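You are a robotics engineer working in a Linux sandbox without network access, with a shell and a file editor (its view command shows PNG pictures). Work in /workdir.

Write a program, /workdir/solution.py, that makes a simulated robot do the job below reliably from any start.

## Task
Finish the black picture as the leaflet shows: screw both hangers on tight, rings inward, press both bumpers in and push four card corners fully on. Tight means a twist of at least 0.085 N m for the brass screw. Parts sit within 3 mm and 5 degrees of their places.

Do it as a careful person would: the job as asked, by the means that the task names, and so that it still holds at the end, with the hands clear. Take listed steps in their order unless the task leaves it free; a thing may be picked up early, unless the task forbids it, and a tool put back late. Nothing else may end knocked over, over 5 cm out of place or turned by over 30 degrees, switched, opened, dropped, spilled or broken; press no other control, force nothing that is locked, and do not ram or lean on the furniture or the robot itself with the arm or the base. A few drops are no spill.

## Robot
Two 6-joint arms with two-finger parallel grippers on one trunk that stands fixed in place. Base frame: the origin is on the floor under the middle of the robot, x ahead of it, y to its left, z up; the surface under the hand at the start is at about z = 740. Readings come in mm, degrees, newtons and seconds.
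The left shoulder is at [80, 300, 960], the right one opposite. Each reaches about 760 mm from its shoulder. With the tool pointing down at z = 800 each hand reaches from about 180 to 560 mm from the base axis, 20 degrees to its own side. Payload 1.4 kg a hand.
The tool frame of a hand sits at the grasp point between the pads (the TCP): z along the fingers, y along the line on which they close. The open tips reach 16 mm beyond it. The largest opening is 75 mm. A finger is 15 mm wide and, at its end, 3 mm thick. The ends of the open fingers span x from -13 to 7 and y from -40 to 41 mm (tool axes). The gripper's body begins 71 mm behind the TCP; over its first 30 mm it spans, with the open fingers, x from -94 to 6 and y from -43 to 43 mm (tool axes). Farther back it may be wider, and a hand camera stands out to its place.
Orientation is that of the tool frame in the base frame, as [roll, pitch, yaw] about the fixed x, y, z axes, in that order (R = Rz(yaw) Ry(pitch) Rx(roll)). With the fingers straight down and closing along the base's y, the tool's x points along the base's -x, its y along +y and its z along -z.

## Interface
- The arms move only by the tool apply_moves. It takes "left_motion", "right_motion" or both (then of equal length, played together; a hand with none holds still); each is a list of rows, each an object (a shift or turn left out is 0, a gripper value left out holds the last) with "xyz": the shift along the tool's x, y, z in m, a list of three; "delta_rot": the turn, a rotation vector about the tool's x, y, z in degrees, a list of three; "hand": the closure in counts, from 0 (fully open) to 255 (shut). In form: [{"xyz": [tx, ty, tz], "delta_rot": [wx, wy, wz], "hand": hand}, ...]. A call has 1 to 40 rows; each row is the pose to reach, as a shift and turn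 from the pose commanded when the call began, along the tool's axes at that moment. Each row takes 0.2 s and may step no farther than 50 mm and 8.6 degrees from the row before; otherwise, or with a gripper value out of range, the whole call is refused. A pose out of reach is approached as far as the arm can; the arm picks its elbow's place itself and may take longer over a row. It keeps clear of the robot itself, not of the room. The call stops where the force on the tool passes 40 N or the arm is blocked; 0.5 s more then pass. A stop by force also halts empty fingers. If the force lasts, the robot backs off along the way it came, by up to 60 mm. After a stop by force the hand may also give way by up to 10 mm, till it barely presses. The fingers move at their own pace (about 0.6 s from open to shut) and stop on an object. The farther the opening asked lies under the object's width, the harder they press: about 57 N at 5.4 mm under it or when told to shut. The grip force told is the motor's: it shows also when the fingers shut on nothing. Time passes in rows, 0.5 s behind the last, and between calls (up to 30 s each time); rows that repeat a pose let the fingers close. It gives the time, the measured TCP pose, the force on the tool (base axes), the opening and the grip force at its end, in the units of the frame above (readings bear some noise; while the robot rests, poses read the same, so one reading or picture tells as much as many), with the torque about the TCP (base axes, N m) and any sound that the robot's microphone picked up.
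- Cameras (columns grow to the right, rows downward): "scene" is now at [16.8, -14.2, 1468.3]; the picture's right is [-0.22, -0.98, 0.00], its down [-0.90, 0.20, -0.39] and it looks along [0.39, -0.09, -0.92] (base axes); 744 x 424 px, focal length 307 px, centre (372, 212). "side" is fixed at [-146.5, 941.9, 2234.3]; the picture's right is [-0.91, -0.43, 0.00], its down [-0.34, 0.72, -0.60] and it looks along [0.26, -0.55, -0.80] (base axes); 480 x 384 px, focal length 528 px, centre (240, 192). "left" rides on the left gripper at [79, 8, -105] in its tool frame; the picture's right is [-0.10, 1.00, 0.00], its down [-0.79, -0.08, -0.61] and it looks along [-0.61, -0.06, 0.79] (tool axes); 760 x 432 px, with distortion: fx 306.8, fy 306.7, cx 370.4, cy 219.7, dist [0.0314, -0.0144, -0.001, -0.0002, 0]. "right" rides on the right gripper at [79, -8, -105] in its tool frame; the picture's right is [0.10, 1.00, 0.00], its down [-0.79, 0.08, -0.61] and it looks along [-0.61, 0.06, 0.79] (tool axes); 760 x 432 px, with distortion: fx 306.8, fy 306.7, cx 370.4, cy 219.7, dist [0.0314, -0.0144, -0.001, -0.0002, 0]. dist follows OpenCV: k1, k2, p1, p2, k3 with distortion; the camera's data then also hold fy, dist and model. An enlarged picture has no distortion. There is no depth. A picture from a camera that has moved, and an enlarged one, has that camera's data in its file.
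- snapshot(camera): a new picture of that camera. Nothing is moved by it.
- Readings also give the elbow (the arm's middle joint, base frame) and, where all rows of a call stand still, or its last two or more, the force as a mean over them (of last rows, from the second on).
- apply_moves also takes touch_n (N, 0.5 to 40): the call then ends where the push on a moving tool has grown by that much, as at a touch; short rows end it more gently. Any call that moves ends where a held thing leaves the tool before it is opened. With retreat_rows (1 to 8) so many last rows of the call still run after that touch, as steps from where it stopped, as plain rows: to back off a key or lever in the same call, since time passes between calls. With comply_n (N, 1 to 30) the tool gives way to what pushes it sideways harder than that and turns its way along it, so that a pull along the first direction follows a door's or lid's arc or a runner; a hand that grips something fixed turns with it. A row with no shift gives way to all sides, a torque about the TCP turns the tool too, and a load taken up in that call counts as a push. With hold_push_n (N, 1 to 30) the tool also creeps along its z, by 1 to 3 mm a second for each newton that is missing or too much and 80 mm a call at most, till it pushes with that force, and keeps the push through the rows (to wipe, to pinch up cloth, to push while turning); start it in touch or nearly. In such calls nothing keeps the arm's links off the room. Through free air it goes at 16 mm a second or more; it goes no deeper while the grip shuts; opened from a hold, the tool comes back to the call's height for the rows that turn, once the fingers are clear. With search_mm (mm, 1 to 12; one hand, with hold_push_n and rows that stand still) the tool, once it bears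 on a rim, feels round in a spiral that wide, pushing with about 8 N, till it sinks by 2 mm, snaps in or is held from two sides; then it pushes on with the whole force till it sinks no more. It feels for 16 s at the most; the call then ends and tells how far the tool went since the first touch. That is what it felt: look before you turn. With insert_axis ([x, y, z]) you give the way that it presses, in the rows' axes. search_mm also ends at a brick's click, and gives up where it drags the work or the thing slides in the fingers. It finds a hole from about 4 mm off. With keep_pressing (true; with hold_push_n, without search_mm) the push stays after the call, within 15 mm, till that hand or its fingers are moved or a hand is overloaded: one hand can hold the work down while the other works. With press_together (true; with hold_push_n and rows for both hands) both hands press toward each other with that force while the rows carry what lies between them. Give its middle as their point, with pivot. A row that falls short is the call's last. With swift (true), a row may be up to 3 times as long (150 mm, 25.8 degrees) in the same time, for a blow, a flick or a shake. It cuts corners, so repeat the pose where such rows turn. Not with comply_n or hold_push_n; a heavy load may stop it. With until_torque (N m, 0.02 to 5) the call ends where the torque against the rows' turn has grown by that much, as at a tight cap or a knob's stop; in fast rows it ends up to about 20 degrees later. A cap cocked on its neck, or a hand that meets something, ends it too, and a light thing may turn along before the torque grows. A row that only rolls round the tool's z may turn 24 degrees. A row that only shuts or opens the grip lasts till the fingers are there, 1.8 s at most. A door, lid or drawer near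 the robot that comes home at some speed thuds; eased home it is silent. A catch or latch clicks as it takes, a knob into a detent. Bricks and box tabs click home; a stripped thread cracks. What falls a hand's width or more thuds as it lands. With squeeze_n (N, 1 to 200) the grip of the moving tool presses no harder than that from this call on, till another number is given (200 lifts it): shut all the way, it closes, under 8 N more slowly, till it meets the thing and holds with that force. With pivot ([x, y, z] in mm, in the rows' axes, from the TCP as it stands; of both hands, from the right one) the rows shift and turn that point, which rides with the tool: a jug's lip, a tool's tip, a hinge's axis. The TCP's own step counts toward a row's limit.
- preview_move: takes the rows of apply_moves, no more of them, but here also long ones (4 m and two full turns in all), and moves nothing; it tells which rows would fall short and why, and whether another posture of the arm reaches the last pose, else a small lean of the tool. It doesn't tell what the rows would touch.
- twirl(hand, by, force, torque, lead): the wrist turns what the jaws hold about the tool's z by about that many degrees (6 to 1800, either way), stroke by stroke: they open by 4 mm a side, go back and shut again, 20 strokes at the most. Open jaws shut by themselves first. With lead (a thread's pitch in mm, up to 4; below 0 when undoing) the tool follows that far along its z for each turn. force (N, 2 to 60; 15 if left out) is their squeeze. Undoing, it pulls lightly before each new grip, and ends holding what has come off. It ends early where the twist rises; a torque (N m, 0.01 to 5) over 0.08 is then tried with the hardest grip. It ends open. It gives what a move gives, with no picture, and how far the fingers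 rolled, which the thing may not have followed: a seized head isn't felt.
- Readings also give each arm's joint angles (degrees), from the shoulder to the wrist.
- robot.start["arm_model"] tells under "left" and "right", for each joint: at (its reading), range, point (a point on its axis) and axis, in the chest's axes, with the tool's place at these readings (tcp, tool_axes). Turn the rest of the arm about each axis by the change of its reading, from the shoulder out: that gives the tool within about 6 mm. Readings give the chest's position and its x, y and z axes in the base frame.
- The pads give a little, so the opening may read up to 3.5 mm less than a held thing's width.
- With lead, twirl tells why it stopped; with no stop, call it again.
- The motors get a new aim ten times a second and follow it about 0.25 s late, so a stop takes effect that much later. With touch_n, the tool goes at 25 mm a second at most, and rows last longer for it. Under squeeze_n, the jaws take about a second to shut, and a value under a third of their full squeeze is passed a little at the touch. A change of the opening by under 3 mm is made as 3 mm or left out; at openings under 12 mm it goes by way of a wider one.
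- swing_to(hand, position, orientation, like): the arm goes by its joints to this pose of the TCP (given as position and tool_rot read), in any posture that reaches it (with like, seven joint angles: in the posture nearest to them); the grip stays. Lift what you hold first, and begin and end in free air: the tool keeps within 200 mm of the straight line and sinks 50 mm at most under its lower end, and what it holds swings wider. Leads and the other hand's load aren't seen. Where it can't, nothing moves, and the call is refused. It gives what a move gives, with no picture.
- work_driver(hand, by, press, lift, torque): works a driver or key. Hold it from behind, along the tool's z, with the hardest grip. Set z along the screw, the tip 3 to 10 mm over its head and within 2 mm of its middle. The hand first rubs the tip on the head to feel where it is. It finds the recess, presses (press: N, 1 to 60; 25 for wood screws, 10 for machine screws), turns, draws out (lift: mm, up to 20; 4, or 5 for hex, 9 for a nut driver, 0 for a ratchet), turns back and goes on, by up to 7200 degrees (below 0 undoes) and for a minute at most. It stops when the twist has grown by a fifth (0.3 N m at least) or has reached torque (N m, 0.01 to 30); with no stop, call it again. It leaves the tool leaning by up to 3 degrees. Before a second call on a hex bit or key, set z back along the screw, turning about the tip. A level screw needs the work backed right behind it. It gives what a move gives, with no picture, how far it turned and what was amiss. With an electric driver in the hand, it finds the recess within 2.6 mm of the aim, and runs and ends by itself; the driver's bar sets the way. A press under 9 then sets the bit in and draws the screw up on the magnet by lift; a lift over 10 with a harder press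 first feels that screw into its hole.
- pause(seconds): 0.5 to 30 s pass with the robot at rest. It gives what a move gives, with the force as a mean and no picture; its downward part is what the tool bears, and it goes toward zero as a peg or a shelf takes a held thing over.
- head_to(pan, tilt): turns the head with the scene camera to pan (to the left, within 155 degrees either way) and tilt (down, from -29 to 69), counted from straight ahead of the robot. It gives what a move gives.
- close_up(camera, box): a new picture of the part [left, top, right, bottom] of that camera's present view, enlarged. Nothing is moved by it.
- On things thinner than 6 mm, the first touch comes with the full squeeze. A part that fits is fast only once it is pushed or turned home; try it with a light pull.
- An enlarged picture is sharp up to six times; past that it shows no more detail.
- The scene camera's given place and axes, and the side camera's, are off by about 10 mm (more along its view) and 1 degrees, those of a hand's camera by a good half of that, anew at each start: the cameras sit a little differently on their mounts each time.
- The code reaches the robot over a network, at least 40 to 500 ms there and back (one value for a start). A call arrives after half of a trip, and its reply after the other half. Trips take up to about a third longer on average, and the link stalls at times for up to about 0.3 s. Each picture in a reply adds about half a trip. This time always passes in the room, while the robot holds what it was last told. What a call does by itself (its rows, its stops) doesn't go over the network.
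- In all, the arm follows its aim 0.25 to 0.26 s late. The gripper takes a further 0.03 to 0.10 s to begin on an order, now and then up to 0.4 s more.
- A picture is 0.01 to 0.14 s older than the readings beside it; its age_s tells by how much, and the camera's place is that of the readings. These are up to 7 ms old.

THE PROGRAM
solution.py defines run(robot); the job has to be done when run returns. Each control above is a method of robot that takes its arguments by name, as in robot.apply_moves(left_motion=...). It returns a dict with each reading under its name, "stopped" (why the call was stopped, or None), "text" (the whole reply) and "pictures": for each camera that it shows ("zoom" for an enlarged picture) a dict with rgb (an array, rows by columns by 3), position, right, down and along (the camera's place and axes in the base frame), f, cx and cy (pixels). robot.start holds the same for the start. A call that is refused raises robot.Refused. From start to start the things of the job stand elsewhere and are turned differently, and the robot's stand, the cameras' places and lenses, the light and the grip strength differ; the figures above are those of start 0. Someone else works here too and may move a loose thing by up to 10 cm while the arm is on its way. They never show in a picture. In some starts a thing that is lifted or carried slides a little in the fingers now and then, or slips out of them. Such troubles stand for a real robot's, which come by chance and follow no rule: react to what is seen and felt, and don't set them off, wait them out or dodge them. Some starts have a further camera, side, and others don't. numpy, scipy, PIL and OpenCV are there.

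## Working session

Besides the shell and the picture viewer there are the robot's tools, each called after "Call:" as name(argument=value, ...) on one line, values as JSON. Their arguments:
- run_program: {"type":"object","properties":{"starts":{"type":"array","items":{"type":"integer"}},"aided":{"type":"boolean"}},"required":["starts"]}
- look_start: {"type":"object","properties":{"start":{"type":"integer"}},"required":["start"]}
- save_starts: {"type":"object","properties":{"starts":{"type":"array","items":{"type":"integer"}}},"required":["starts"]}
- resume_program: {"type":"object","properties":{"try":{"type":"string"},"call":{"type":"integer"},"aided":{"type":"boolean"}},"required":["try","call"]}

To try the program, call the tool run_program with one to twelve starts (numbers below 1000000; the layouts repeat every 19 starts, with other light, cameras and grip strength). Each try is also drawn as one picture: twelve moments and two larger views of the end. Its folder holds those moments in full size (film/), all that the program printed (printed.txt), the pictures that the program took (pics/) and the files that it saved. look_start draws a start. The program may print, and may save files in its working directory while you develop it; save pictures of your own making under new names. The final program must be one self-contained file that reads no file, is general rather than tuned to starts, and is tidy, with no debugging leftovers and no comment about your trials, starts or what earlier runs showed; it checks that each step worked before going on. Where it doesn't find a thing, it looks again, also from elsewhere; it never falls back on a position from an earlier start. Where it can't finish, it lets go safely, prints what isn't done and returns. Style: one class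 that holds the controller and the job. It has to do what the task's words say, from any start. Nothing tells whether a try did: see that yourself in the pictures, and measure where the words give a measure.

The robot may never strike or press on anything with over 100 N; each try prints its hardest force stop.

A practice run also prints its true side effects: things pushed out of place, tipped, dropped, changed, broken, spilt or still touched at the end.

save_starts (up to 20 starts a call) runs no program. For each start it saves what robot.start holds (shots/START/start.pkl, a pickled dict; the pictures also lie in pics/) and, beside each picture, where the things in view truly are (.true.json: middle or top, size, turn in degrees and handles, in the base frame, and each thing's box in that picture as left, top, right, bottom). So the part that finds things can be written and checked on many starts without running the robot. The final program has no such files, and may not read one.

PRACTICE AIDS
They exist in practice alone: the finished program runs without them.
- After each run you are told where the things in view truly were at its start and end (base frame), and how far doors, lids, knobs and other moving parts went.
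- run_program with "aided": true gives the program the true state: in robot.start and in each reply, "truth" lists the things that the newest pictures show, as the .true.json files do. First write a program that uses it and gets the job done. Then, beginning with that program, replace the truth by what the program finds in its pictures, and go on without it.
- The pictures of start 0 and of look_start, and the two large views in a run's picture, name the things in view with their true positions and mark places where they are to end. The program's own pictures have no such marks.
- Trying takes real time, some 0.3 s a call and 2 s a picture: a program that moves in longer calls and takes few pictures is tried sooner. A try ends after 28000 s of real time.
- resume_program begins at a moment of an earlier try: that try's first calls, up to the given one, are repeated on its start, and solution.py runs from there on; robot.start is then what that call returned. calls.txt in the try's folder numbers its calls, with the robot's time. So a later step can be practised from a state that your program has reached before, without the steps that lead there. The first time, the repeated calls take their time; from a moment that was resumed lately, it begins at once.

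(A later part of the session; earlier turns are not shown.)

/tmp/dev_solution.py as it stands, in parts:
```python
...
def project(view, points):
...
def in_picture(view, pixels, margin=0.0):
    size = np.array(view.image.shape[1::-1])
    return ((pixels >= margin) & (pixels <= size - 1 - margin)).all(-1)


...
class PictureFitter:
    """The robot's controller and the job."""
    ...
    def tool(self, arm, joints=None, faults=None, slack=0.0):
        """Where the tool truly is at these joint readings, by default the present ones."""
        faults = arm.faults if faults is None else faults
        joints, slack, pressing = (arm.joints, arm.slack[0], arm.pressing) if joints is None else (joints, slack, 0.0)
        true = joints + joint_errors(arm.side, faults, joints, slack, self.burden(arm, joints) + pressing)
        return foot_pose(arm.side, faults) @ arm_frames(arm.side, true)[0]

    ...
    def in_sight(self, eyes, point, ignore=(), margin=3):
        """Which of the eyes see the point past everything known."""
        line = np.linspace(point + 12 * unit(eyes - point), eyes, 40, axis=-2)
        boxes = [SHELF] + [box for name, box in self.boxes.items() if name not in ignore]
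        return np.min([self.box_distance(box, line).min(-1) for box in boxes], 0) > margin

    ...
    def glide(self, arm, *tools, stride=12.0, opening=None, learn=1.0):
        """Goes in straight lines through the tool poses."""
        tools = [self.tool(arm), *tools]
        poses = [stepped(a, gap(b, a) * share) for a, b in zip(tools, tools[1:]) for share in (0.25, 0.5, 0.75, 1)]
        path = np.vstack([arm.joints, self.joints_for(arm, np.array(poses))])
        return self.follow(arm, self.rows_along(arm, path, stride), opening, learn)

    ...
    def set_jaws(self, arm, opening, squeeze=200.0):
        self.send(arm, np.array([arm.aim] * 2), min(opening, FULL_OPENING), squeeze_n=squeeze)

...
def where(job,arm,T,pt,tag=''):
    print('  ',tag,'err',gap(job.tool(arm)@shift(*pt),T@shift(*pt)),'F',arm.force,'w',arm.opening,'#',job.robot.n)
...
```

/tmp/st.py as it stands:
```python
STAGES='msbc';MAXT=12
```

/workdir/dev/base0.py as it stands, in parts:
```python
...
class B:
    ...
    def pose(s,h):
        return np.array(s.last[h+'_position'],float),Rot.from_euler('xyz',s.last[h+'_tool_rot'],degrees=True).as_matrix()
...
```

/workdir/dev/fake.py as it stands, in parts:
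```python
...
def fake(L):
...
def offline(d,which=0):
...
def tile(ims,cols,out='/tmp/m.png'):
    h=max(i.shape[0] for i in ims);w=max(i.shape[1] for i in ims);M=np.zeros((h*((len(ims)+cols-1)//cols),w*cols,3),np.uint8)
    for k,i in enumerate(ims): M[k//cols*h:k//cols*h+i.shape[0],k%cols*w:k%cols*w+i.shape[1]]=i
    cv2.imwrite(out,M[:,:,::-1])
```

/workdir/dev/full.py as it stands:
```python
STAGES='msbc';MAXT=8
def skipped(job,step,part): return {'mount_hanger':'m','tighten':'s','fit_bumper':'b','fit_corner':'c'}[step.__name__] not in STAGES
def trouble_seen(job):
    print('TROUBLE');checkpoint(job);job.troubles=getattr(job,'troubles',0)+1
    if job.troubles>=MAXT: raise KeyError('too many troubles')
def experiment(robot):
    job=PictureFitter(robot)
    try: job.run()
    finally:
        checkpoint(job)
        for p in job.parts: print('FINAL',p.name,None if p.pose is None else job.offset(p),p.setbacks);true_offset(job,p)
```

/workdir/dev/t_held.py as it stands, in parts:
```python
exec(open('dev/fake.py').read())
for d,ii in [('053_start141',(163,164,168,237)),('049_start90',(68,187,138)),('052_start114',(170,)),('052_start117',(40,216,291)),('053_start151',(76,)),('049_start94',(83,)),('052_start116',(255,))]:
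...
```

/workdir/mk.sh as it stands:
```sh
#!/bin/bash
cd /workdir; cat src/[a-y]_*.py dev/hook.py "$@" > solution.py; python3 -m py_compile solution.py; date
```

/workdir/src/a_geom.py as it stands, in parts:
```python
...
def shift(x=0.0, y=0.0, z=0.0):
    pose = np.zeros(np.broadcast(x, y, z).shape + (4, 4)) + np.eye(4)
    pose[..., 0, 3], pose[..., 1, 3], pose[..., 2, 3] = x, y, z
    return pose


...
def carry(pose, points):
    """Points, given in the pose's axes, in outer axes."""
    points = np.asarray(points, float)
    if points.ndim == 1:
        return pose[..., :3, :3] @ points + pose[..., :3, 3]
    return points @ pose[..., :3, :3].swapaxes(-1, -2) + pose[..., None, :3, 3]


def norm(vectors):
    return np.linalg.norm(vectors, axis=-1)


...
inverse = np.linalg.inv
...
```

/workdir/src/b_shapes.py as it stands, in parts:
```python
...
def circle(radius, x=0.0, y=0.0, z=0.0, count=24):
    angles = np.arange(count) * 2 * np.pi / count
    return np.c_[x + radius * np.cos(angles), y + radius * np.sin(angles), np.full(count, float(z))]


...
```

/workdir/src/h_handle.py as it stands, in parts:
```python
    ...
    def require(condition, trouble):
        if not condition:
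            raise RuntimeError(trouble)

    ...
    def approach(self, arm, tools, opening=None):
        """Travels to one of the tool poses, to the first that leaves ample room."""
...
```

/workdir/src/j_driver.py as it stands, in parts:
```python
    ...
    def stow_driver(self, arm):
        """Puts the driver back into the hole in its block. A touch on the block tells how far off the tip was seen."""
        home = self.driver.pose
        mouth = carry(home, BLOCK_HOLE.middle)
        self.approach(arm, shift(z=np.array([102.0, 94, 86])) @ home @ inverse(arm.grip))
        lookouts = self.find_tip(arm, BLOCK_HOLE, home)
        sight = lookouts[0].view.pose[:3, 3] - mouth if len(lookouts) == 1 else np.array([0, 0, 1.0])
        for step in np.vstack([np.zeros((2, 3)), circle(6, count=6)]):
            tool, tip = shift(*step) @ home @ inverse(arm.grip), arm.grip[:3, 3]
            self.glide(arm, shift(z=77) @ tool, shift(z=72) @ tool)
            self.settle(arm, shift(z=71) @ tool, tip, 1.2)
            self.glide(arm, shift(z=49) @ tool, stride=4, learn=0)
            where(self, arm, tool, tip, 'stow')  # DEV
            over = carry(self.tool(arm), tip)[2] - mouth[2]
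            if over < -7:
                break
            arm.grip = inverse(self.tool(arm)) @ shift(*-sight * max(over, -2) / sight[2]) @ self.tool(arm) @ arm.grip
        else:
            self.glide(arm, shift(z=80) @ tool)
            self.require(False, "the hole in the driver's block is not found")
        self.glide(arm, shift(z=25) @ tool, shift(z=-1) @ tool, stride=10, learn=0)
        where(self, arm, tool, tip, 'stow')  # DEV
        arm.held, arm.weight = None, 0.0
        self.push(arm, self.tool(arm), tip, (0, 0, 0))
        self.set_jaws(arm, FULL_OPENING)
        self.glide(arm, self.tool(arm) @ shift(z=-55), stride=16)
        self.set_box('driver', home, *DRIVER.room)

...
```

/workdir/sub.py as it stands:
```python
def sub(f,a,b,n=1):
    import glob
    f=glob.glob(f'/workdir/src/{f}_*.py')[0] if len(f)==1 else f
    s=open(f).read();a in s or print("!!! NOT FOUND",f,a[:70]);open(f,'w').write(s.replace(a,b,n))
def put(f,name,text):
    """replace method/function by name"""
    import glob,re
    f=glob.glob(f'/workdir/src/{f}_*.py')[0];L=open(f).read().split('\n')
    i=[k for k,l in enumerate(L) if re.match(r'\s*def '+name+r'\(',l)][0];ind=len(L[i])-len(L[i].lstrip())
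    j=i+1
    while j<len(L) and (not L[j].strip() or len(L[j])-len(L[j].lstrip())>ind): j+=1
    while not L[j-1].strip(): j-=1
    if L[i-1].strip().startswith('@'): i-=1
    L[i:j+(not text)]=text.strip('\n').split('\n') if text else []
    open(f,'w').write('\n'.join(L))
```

```bash
cd /workdir && python3 - <<'E'
exec(open('/workdir/sub.py').read())
sub('j',"""            self.glide(arm, shift(z=49) @ tool, stride=4, learn=0)
            where(self, arm, tool, tip, 'stow')  # DEV
            over = carry(self.tool(arm), tip)[2] - mouth[2]
            if over < -7:
                break
            arm.grip = inverse(self.tool(arm)) @ shift(*-sight * max(over, -2) / sight[2]) @ self.tool(arm) @ arm.grip
""","""            for height in (50, 41):
                self.glide(arm, shift(z=height) @ tool, stride=4, learn=0)
                where(self, arm, tool, tip, 'stow')  # DEV
                *aside, over = carry(self.tool(arm), tip) - mouth - step
                if not -9 < over < -1.5:
                    break
            if over <= -9 and norm(aside) < 15:
                break
            arm.grip = inverse(self.tool(arm)) @ shift(*-sight * np.clip(over, -2, 4) / sight[2]) @ self.tool(arm) @ arm.grip
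""")
E
grep -n "def norm" -A3 src/a_geom.py
cat > dev/drop.py <<'E'
_hover=PictureFitter.hover
def hover(self,move):
    arm=move.arm;want=DROPS.get(round(self.robot.start['left_position'][0]*10)%1,None)
    if arm.held.name in DROPS and move.rest is None:
        share=DROPS.pop(arm.held.name);a=self.tool(arm);b=move.tools[1]
        t=shift(*((b-a)[:2,3]*share),0)@a;t[2,3]=880
        print('INJECT drop',arm.held.name,t[:3,3])
        try: self.approach(arm,[t,shift(z=20)@t])
        except RuntimeError: pass
        self.set_jaws(arm,45);self.set_jaws(arm,0,20)
        self.require(False,'injected drop')
    return _hover(self,move)
PictureFitter.hover=hover
DROPS={'left hanger':0.15,'right hanger':0.4}
E
./mk.sh dev/full.py /tmp/st.py dev/drop.py; python3 -c "print([(s,s%19) for s in range(133,172)])"
```

```text
69:def norm(vectors):
70-    return np.linalg.norm(vectors, axis=-1)
71-
72-
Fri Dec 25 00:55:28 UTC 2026
[(133, 0), (134, 1), (135, 2), (136, 3), (137, 4), (138, 5), (139, 6), (140, 7), (141, 8), (142, 9), (143, 10), (144, 11), (145, 12), (146, 13), (147, 14), (148, 15), (149, 16), (150, 17), (151, 18), (152, 0), (153, 1), (154, 2), (155, 3), (156, 4), (157, 5), (158, 6), (159, 7), (160, 8), (161, 9), (162, 10), (163, 11), (164, 12), (165, 13), (166, 14), (167, 15), (168, 16), (169, 17), (170, 18), (171, 0)]
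```

```bash
cd /workdir && sed -i 's/;want=DROPS.get.*$//' dev/drop.py && cat >> dev/drop.py <<'E'
def skipped(job,step,part): return part.setbacks>=5
E
echo "STAGES='msbc';MAXT=20" > /tmp/st.py; ./mk.sh dev/full.py /tmp/st.py dev/drop.py; tail -18 solution.py
```

```text
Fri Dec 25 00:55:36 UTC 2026
        checkpoint(job)
        for p in job.parts: print('FINAL',p.name,None if p.pose is None else job.offset(p),p.setbacks);true_offset(job,p)
STAGES='msbc';MAXT=20
_hover=PictureFitter.hover
def hover(self,move):
    arm=move.arm
    if arm.held.name in DROPS and move.rest is None:
        share=DROPS.pop(arm.held.name);a=self.tool(arm);b=move.tools[1]
        t=shift(*((b-a)[:2,3]*share),0)@a;t[2,3]=880
        print('INJECT drop',arm.held.name,t[:3,3])
        try: self.approach(arm,[t,shift(z=20)@t])
        except RuntimeError: pass
        self.set_jaws(arm,45);self.set_jaws(arm,0,20)
        self.require(False,'injected drop')
    return _hover(self,move)
PictureFitter.hover=hover
DROPS={'left hanger':0.15,'right hanger':0.4}
def skipped(job,step,part): return part.setbacks>=5
```

Call:
run_program(starts=[150,144,146,156], aided=true)

```text
start 150: the program ran to its end; ended at 1244 s after 762 calls; force stops 0; side effects: none; picture: runs/054_start150/film.png
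truly, at the start (base frame, mm): corner protector middle [330.0, 392.0, 754.0], turned -179.0 degrees; corner protector middle [331.0, 292.0, 754.0], turned -179.0 degrees; corner protector middle [447.0, 293.0, 754.0], turned -179.0 degrees; corner protector middle [446.0, 393.0, 754.0], turned -179.0 degrees; strap hanger middle [272.0, -317.0, 762.0], turned 84.0 degrees; strap hanger middle [279.0, -255.0, 762.0], turned 144.0 degrees; brass screw middle [330.0, -361.0, 759.0], turned 78.0 degrees; wall bumper middle [321.0, -328.0, 759.0], turned -51.0 degrees; brass screw middle [331.0, -269.0, 759.0], turned -55.0 degrees; wall bumper middle [516.0, -202.0, 759.0], turned -24.0 degrees; black picture frame middle [400.0, 34.0, 813.0], turned -90.0 degrees; electric cross screwdriver middle [482.0, -311.0, 910.0], turned -90.0 degrees; way bar (green end pushed in: it drives in; red: o middle [477.0, -311.0, 859.0], slid to 5.0 (shut -5.0, open 5.0); picture cradle middle [400.0, 34.0, 777.0], turned -90.0 degrees; hanger board middle [397.0, -282.0, 748.0], turned -90.0 degrees; electric cross screwdriver shaft middle [482.0, -312.0, 806.0], turned to -0.0 degrees (shut 0.0, open 360.0)
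truly, at the end (base frame, mm): corner protector middle [501.0, 109.0, 813.0], turned -90.0 degrees; corner protector middle [299.0, 110.0, 813.0], turned -90.0 degrees; corner protector middle [500.0, -42.0, 813.0], turned 90.0 degrees; corner protector middle [299.0, -41.0, 813.0], turned 90.0 degrees; strap hanger middle [436.0, 110.0, 835.0], turned -90.0 degrees; strap hanger middle [434.0, -41.0, 835.0], turned 90.0 degrees; wall bumper middle [290.0, 64.0, 826.0], turned 126.0 degrees; wall bumper middle [290.0, 4.0, 826.0], turned 32.0 degrees; electric cross screwdriver middle [481.0, -314.0, 910.0], turned -88.0 degrees; way bar (green end pushed in: it drives in; red: o middle [477.0, -313.0, 859.0], slid to 5.0 (shut -5.0, open 5.0); corner board middle [389.0, 342.0, 745.0], turned -89.0 degrees; hanger board middle [397.0, -282.0, 748.0], turned -90.0 degrees; electric cross screwdriver shaft middle [482.0, -312.0, 806.0], turned to -4580.1 degrees (shut 0.0, open 360.0); tool block middle [483.0, -312.0, 786.0], turned -90.0 degrees
truly, parts that move: way bar (green end pushed in: it drives in; red: o slides from -5 (shut) to 5 (open) mm: 5 at the start, 5 to 5 on the way, 5 at the end; electric cross screwdriver shaft turns from 0 (shut) to 360 (open) degrees: -0 at the start, -4580.1 to -0 on the way, -4580.1 at the end

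start 144: the program ran to its end; ended at 1447 s after 714 calls; force stops 0; side effects: none; picture: runs/054_start144/film.png
truly, at the start (base frame, mm): corner protector middle [345.0, 296.0, 754.0], turned -177.0 degrees; corner protector middle [351.0, 197.0, 754.0], turned -177.0 degrees; corner protector middle [466.0, 203.0, 754.0], turned -177.0 degrees; corner protector middle [461.0, 303.0, 754.0], turned -177.0 degrees; strap hanger middle [246.0, -437.0, 751.0], turned 1.0 degrees; strap hanger middle [340.0, -392.0, 762.0], turned 107.0 degrees; brass screw middle [440.0, -496.0, 759.0], turned -157.0 degrees; wall bumper middle [283.0, -327.0, 759.0], turned 4.0 degrees; brass screw middle [274.0, -375.0, 759.0], turned 72.0 degrees; wall bumper middle [302.0, -278.0, 759.0], turned 47.0 degrees; electric cross screwdriver middle [476.0, -422.0, 910.0], turned -92.0 degrees; way bar (green end pushed in: it drives in; red: o middle [472.0, -422.0, 859.0], slid to 5.0 (shut -5.0, open 5.0); black picture frame middle [400.0, -66.0, 813.0], turned -90.0 degrees; corner board middle [406.0, 250.0, 745.0], turned -87.0 degrees; hanger board middle [393.0, -390.0, 748.0], turned -92.0 degrees; electric cross screwdriver shaft middle [477.0, -422.0, 806.0], turned to -0.0 degrees (shut 0.0, open 360.0)
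truly, at the end (base frame, mm): corner protector middle [300.0, 11.0, 813.0], turned -91.0 degrees; corner protector middle [298.0, -141.0, 813.0], turned -1.0 degrees; corner protector middle [500.0, -143.0, 813.0], turned 89.0 degrees; corner protector middle [502.0, 9.0, 813.0], turned 180.0 degrees; strap hanger middle [434.0, -142.0, 835.0], turned 88.0 degrees; strap hanger middle [436.0, 9.0, 835.0], turned -89.0 degrees; brass screw middle [434.0, -151.0, 821.0], turned 161.0 degrees; wall bumper middle [290.0, -95.0, 826.0], turned 3.0 degrees; brass screw middle [436.0, 19.0, 821.0], turned 18.0 degrees; wall bumper middle [290.0, -35.0, 826.0], turned 74.0 degrees; electric cross screwdriver middle [473.0, -425.0, 910.0], turned -91.0 degrees; way bar (green end pushed in: it drives in; red: o middle [470.0, -424.0, 859.0], slid to 5.0 (shut -5.0, open 5.0); hanger board middle [393.0, -390.0, 748.0], turned -92.0 degrees; electric cross screwdriver shaft middle [476.0, -423.0, 806.0], turned to -4657.4 degrees (shut 0.0, open 360.0); tool block middle [477.0, -423.0, 786.0], turned -92.0 degrees; corner board middle [406.0, 250.0, 745.0], turned -87.0 degrees
truly, parts that move: way bar (green end pushed in: it drives in; red: o slides from -5 (shut) to 5 (open) mm: 5 at the start, 5 to 5 on the way, 5 at the end; electric cross screwdriver shaft turns from 0 (shut) to 360 (open) degrees: -0 at the start, -4657.5 to -0 on the way, -4657.4 at the end

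start 146: the program ran to its end; ended at 3355 s after 990 calls; force stops 0; side effects: none; picture: runs/054_start146/film.png
truly, at the start (base frame, mm): corner protector middle [327.0, 182.0, 754.0], turned -175.0 degrees; corner protector middle [336.0, 82.0, 754.0], turned -175.0 degrees; corner protector middle [451.0, 93.0, 754.0], turned -175.0 degrees; corner protector middle [442.0, 192.0, 754.0], turned -175.0 degrees; strap hanger middle [318.0, -468.0, 762.0], turned 34.0 degrees; strap hanger middle [513.0, -421.0, 762.0], turned -16.0 degrees; brass screw middle [292.0, -417.0, 759.0], turned -151.0 degrees; wall bumper middle [260.0, -451.0, 748.0], turned 76.0 degrees; brass screw middle [449.0, -433.0, 759.0], turned 23.0 degrees; wall bumper middle [335.0, -366.0, 748.0], turned 67.0 degrees; electric cross screwdriver middle [487.0, -509.0, 910.0], turned -88.0 degrees; way bar (green end pushed in: it drives in; red: o middle [482.0, -509.0, 859.0], slid to 5.0 (shut -5.0, open 5.0); hanger board middle [401.0, -482.0, 748.0], turned -88.0 degrees; black picture frame middle [400.0, -166.0, 813.0], turned -90.0 degrees; corner board middle [389.0, 137.0, 745.0], turned -85.0 degrees; tool block middle [487.0, -510.0, 786.0], turned -88.0 degrees
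truly, at the end (base frame, mm): corner protector middle [300.0, -89.0, 813.0], turned -90.0 degrees; corner protector middle [501.0, -90.0, 813.0], turned 180.0 degrees; corner protector middle [501.0, -242.0, 813.0], turned 90.0 degrees; corner protector middle [299.0, -241.0, 813.0], turned 0.0 degrees; strap hanger middle [436.0, -91.0, 835.0], turned -90.0 degrees; strap hanger middle [537.0, -425.0, 758.0], turned -118.0 degrees; brass screw middle [436.0, -81.0, 821.0], turned -81.0 degrees; wall bumper middle [290.0, -195.0, 826.0], turned 116.0 degrees; brass screw middle [449.0, -433.0, 759.0], turned 23.0 degrees; wall bumper middle [290.0, -135.0, 826.0], turned 125.0 degrees; electric cross screwdriver middle [489.0, -511.0, 910.0], turned -92.0 degrees; hanger board middle [401.0, -482.0, 748.0], turned -88.0 degrees; way bar (green end pushed in: it drives in; red: o middle [483.0, -510.0, 860.0], slid to 5.0 (shut -5.0, open 5.0); electric cross screwdriver shaft middle [487.0, -510.0, 806.0], turned to -2279.4 degrees (shut 0.0, open 360.0); black picture frame middle [400.0, -166.0, 813.0], turned -90.0 degrees; tool block middle [486.0, -510.0, 786.0], turned -88.0 degrees
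truly, parts that move: way bar (green end pushed in: it drives in; red: o slides from -5 (shut) to 5 (open) mm: 5 at the start, 5 to 5 on the way, 5 at the end; electric cross screwdriver shaft turns from 0 (shut) to 360 (open) degrees: -0 at the start, -2279.5 to -0 on the way, -2279.4 at the end

start 156: the program ran to its end; ended at 1242 s after 816 calls; force stops 0; side effects: none; picture: runs/054_start156/film.png
truly, at the start (base frame, mm): corner protector middle [422.0, 248.0, 754.0], turned -179.0 degrees; corner protector middle [423.0, 148.0, 754.0], turned -179.0 degrees; corner protector middle [539.0, 150.0, 754.0], turned -179.0 degrees; corner protector middle [538.0, 250.0, 754.0], turned -179.0 degrees; strap hanger middle [439.0, -393.0, 762.0], turned -105.0 degrees; strap hanger middle [380.0, -404.0, 762.0], turned 88.0 degrees; brass screw middle [550.0, -339.0, 759.0], turned 167.0 degrees; wall bumper middle [355.0, -473.0, 748.0], turned 150.0 degrees; brass screw middle [524.0, -490.0, 759.0], turned 22.0 degrees; wall bumper middle [410.0, -551.0, 748.0], turned 135.0 degrees; black picture frame middle [500.0, -116.0, 813.0], turned -90.0 degrees; picture cradle middle [500.0, -116.0, 777.0], turned -90.0 degrees; corner board middle [480.0, 199.0, 745.0], turned -89.0 degrees; electric cross screwdriver middle [580.0, -460.0, 910.0], turned -90.0 degrees; hanger board middle [495.0, -431.0, 748.0], turned -90.0 degrees; tool block middle [580.0, -461.0, 786.0], turned -90.0 degrees
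truly, at the end (base frame, mm): corner protector middle [362.0, -40.0, 813.0], turned 0.0 degrees; corner protector middle [362.0, -191.0, 813.0], turned 0.0 degrees; corner protector middle [564.0, -40.0, 813.0], turned 180.0 degrees; corner protector middle [563.0, -192.0, 813.0], turned 90.0 degrees; strap hanger middle [498.0, -191.0, 835.0], turned 90.0 degrees; strap hanger middle [497.0, -40.0, 835.0], turned -90.0 degrees; wall bumper middle [353.0, -145.0, 826.0], turned -178.0 degrees; brass screw middle [498.0, -201.0, 821.0], turned 29.0 degrees; wall bumper middle [353.0, -85.0, 826.0], turned -95.0 degrees; hanger board middle [495.0, -431.0, 748.0], turned -90.0 degrees
truly, parts that move: way bar (green end pushed in: it drives in; red: o slides from -5 (shut) to 5 (open) mm: 5 at the start, 5 to 5 on the way, 5 at the end; electric cross screwdriver shaft turns from 0 (shut) to 360 (open) degrees: -0 at the start, -4488.3 to 0.1 on the way, -4488.3 at the end
```

```bash
cd /workdir; ./ov 054 | grep -v "FINAL.*screw.*-9.45"
```

```text
--- runs/054_start144
36:left screw: injected drop
112:right screw: injected drop
456:The picture is finished.
478:wall 2116.462625980377 cpu 129.884276872 views 270
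   FINAL left bumper [-0. -0. 0. 0. 0. -0.] 0	 TRUE [0. 2. 0.2] yaw 74.0 tilt 0
   FINAL right bumper [-0. 0. 0. 0. 0. -0.] 0	 TRUE [0. 2. 0.2] yaw 3.0 tilt 0
   FINAL lower left corner [-0.82 0.27 0. -0.01 0.1 0.02] 0	 TRUE [0.75 2.25 0. ] yaw -91.0 tilt 0
   FINAL lower right corner [-1.53 -0.32 -0.71 0.31 2.75 -0.04] 0	 TRUE [-1.25 1.75 0. ] yaw -1.0 tilt 0
--- runs/054_start146
36:left screw: injected drop
110:right screw: the fingers missed the hanger
116:right screw: no hanger is found
121:right screw: no hanger is found
126:right screw: no hanger is found
131:right screw: no hanger is found
136:right screw: no hanger is found
371:right hanger: 'NoneType' object is not subscriptable
384:TypeError: 'NoneType' object is not subscriptable
405:Not done: right hanger, right screw
427:wall 4256.906438827515 cpu 1151.723181277 views 432
   FINAL right hanger None 1	 TRUE [ 1. 150. -0.3] yaw -90.0 tilt 0
   FINAL right screw [ 15.01 -182.09 -72.32 -0.18 -0.27 0. ] 6	 TRUE [ 1. 170. -10.] yaw -81.0 tilt 0
--- runs/054_start150
35:left screw: injected drop
121:right screw: injected drop
293:left bumper: the place is out of reach
347:right bumper: the bumper is not where it was
506:The picture is finished.
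528:wall 1941.4553236961365 cpu 115.28973985 views 307
   FINAL left hanger [ 0.18 0.46 0.03 0.39 0.03 -0.19] 0	 TRUE [ 2. 2. -0.3] yaw -90.0 tilt 0
--- runs/054_start156
44:left screw: injected drop
145:right screw: injected drop
165:right screw: the fingers missed the hanger
528:The picture is finished.
550:wall 2011.8844709396362 cpu 109.090018822 views 312
   FINAL left hanger [-1.13 0.31 -0. 0.04 0.02 -0.14] 0	 TRUE [-1. 2. -0.3] yaw -90.0 tilt 0
   FINAL left bumper [-0. 0. 0. 0. 0. -0.] 0	 TRUE [0. 2. 0.2] yaw -95.0 tilt 0
   FINAL right bumper [-0. -0. 0. 0. 0. -0.] 0	 TRUE [0. 2. 0.2] yaw -178.0 tilt 0
```

```bash
cd /workdir && sed -n 103,122p runs/054_start146/out.txt | cut -c1-220; sed -n 371,385p runs/054_start146/out.txt | cut -c1-200;  echo; ./lg 054_start156 145 185 all | cut -c1-160; echo; ./lg 054_start150 278 360
```

```text
   review left hanger [-0.31  0.27 -0.    0.   -0.01 -0.18] 0.72 0.81 v 69
STEP mount_hanger right screw # 130 288.4
move right hanger right 21.6 -40.0 0.28  # 130 288.4
   first right hanger [ 1.62  0.73  0.69 -0.62  0.34 -0.76] 0.74 v 70
   see right hanger [ 0.94 -1.72  0.04  0.13  0.13 -0.53] 0.62 0.99 v 71
   see right hanger [-0.17  0.31 -0.07  0.1   0.15 -0.04] 0.19 1.0 v 72
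   pinch 0.58 6 w 14.5 [ 0.77  0.01 -0.81  0.03  0.3   0.02]
right screw: the fingers missed the hanger
TROUBLE
== checkpoint  call 142 t=316.0
   track [-0.01 -0.02  0.   -0.   -0.    0.01] 0.92 0.94 tilt 0.06 v 73
   review right screw [-0.06  0.01 -0.    0.   -0.   -6.  ] 0.74 1.0 v 74
STEP mount_hanger right screw # 186 527.7
right screw: no hanger is found
TROUBLE
== checkpoint  call 186 t=527.7
   track [ 0.  0.  0. -0. -0. -0.] 0.92 0.94 tilt 0.05 v 96
STEP mount_hanger right screw # 228 744.2
right screw: no hanger is found
TROUBLE
right hanger: 'NoneType' object is not subscriptable
Traceback (most recent call last):
  File "solution.py", line 2419, in attempt
    return step(part)
  File "solution.py", line 2453, in inspect
    self.review(part)
    ~~~~~~~~~~~^^^^^^
  File "solution.py", line 2340, in review
    middle, poses = carry(pose, model.middle), [pose]
                    ~~~~~^^^^^^^^^^^^^^^^^^^^
  File "solution.py", line 65, in carry
    return pose[..., :3, :3] @ points + pose[..., :3, 3]
           ~~~~^^^^^^^^^^^^^
TypeError: 'NoneType' object is not subscriptable
TROUBLE

right screw: injected drop
track [0 0 0 0 0 0] 0.9 0.94 tilt 0.04 v 93
spot hanger [467.6 -283.4 745.9] -0.86 0.66 v 95
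spot hanger [467.5 -283.3 746] -0.86 0.64 v 95
spot hanger [467.5 -283.4 745.9] -0.86 0.64 v 95
152:STEP mount_hanger right screw # 237 329.0
153:move right hanger right 21.6 190.0 0.29 relay # 237 329.0
first right hanger [1.3 -0.5 1.2 -0.5 -1 0] 0.83 v 96
see right hanger [0 -0.7 -0.3 0.2 -0.1 0] 0.67 1.0 v 97
see right hanger [0 -1 0.1 -0.2 -0.2 0] 0.61 1.0 v 98
pinch 0.8 4 w 22.0 [-0.8 0 -0.5 -0.1 -0.1 0]
held [0 0.1 0 0.6 -1.5 -1.1] 0.71 0.71 0.97 22.0 v 99
held [-0.2 0.2 -0.2 0.2 1.3 0.2] 0.72 0.72 0.94 22.0 v 100
160:move right hanger right 21.6 -37.5 0.57 # 257 369.1
first right hanger [-7.9 12.6 6.2 0.3 -0.3 -0.5] 0.63 v 101
see right hanger [-1.3 2.6 -2.5 -0.1 -0.1 -0.8] 0.54 1.0 v 102
see right hanger [-1.4 1.9 -1.9 -1.2 -0.8 -0.5] 0.58 1.0 v 103
pinch 0.68 1 w 0.0 [-1.3 -0.1 0.6 0.3 0.2 0.2]
right screw: the fingers missed the hanger
track [-0.1 0.1 0 0 0 0.3] 0.91 0.94 tilt 0.2 v 104
SEAT lower left corner [0.6 0.6 0.1 1] False v 105 TRUE [60.8 188.2 -59] yaw -179.0 tilt 90
examine [408.6 -80.5 830.9] [('hanger', np.float64(0.5), np.float64(0.58)), ('hanger', np.float64(0.5), np.float64(0.58)), ('hanger', np.float64(0.5), np.float6
171:STEP mount_hanger right screw # 271 392.8
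172:move right hanger right 21.6 -37.5 0.53 # 271 392.8
first right hanger [1.5 -2 0.3 -0.2 -0.1 0.1] 0.57 v 108
see right hanger [-0.6 0.8 -0.5 0.5 -0.5 0.2] 0.58 1.0 v 109
see right hanger [0.4 -0.9 0.5 -0.2 0.5 -0.2] 0.55 1.0 v 110
pinch 0.82 3 w 22.1 [-0.4 0 0.6 0.3 -0.2 0.1]
held [1.2 -0.3 0 -1.3 0.7 -0.4] 0.43 SLID 0.54 0.95 22.1 v 111
held [-0.2 0 0.6 -0.8 -0.7 -0.5] 0.65 0.65 0.97 22.1 v 112
picture [0.7 0 0.4 0 -0.1 0.1] 0.75 0.78 v 113
swoop [1.7 0.2 3] # 286
picture [0.6 0.6 0.6 0 -0.1 0.2] 0.73 0.68 v 114
swoop [0.1 -1.1 3.2] # 288
picture [0.5 0.7 0.5 0.1 -0.1 0.2] 0.72 0.68 v 115
swoop [0.4 -0.4 -0.4] # 290
held [-0.4 0 0.5 -0.1 0.2 0] 0.65 0.65 0.97 22.1 v 116

TRUTH brass screw [35.5 84.6 -3] -126.0 0
tip [0.3 2.1] sight [0.5 -0.4 -0.8] 85 0.7 v 161
tip [-1.4 0.7] sight [0 -0.9 -0.4] 135 0.42 v 163
stow err [0.3 0.4 53.4 0 -0.2 0] F [-0.9 -1 2.2] w 41.9 # 362
stow err [3 0.9 1.4 -0.1 -0.6 0.1] F [0.7 -0.1 -2.7] w 41.9 # 363
284:STEP fit_bumper left bumper # 369 605.0
285:move left bumper right 15 0.0 1.17 # 369 605.0
held [0.4 -3.1 -1.1 18.7 0.5 0.4] 0.35 SLID 0.64 0.75 14.3 v 168
left bumper: the place is out of reach
SEAT lower left corner [0.6 0.6 0.1 1] False v 172 TRUE [27.2 181 -59] yaw -179.0 tilt 90
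299:STEP fit_bumper left bumper # 395 650.4
300:move left bumper right 15 5.0 1.14 # 395 650.4
swoop [0.3 0.7 3.5] # 412
swoop [0.4 -0.7 4.1] # 414
swoop [2 1.4 -1.5] # 416
tried [1.5 0.8 -1.3] [1.9 0.4 -0.3] TRUE [1.4 1.1 6.2] yaw 126.0 tilt 2
held [0.9 -0.1 -1.2 0 0 0.2] 0.56 SLID 0.66 0.77 13.9 v 185
rubbed [2.2 0.1 0.4] 0 TRUE [1.5 0.1 6.2] yaw 126.0 tilt 2
rubbed [0 -0.6 -3.7] 2 TRUE [-0.5 0.1 2.2] yaw 126.0 tilt 2
press left bumper right 135.0 0.0 # 427 701.7
OFFSET left bumper [-0.1 -0.1 1.6 1.1 0.7 0] TRUE [-0.5 0.1 1.2] yaw 126.0 tilt 0
>> #433 heard: snap
327:STEP fit_bumper right bumper # 435 714.8
328:move right bumper right 15 0.0 1.16 # 435 714.8
see right bumper [-2.4 0.6 3.8 -0.7 -0.4 1.4] 0.65 1.0 v 193
held [-2.1 0.1 -1.9 -0.1 -1.4 -0.1] 0.14 SLID 0.45 0.73 13.3 v 194
held [0 0.1 -0.1 -0.8 -0.2 0] 0.38 0.38 0.73 13.3 v 195
swoop [1.2 0.4 4.6] # 452
swoop [0.2 -1.2 2.8] # 454
swoop [-0.4 -0.7 -2.9] # 456
held [0 0 -0.1 0.3 0.1 0] 0.31 0.31 0.77 13.9 v 199
tried [-0.5 -0.5 -2.7] [-0.8 -1.1 -1.7] TRUE [-2.4 -3 7.2] yaw 52.0 tilt 1
press right bumper right 60.0 0.0 # 461 755.5
see right bumper [-2.2 -0.4 -0.6 -0.1 0.3 0] 0.21 1.0 v 202
right bumper: the bumper is not where it was
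review right bumper [0.3 3.5 0 0 0 11.9] 0.44 1.0 v 204
SEAT lower right corner [0.6 0.6 0.1 1] False v 205 TRUE [27.2 332.5 -59] yaw -179.0 tilt 90
examine [298.4 16.8 831.4] [('bumper', np.float64(0.74), np.float64(0.72)), ('bumper', np.float64(0.74), np.float64(0.72)), ('bumper', np.float64(0.74), np.float64(0.72)), ('bumper', np.floa
354:STEP fit_bumper right bumper # 471 767.6
355:move right bumper left 15 10.0 1.04 # 471 767.6
held [0.9 0.1 -0.6 -0.7 3.8 0.6] 0.48 SLID 0.58 0.75 13.9 v 211
```

```bash
cd /workdir && python3 dev/crop.py 4 1 400 054_start146 70 71 72 76 77 78 79 80 054_start156 101 102 103 054_start150 168; cp /tmp/m.png /tmp/m1.png; cat dev/crop.py; python3 - <<'E'
exec(open('dev/fake.py').read())
job,get=offline('054_start146',142)
ims=[]
for i in range(75,96):
    v=get(i);u=project(v,np.array([537+1.,-425+1,758]));ok=in_picture(v,u[None])[0]
    print(i,v.info['by'],v.info['arm'],u.round(),ok,job.in_sight(v.pose[:3,3],np.array([537.,-425,758]),margin=0))
    if ok and len(ims)<6: im=np.clip(v.image,0,255).astype(np.uint8).copy();cv2.circle(im,tuple(u.astype(int)),40,(255,0,255));cv2.putText(im,str(i),(5,20),0,.7,(255,255,0));ims.append(cv2.resize(im,None,fx=.7,fy=.7))
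tile(ims,3)
E
```

```text
import sys;sys.argv,A=sys.argv[:1],sys.argv[1:]
exec(open('/workdir/show.py').read().split("if __name__")[0])
ims=[];cols=int(A[0]);sc=float(A[1]);w=int(A[2])
for a in A[3:]:
    if '_' in a: d='runs/'+a;continue
    im=render(d,int(a.rstrip('r')),sc,a.endswith('r'));H,W=im.shape[:2];im=im[:,max(0,W//2-w//2):W//2+w//2].copy();cv2.putText(im,a,(2,24),0,.45,(0,255,255),1,cv2.LINE_AA);ims.append(im)
tile(ims,cols,'/tmp/m.png')
75 back_shades None [634.  39.] True True
76 scan None [343. 172.] True True
77 scan None [152.  41.] True True
78 scan None [ 92. 250.] True True
79 scan None [283. 301.] True True
80 scan None [ 188. -216.] False True
81 scan None [606. 268.] True True
82 scan None [-200.   29.] False True
83 scan None [685. -38.] False True
84 scan None [ 15. 262.] True True
85 scan None [-27. 136.] False True
86 scan right [270. 328.] True True
87 scan right [ 618. -178.] False True
88 scan right [436. 526.] False False
89 scan right [ 358. -178.] False True
90 scan right [400. 375.] True True
91 scan right [200. 436.] False True
92 scan right [608. 151.] True True
93 scan right [442. 527.] False False
94 scan right [436. 530.] False False
95 scan right [438. 527.] False False
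```

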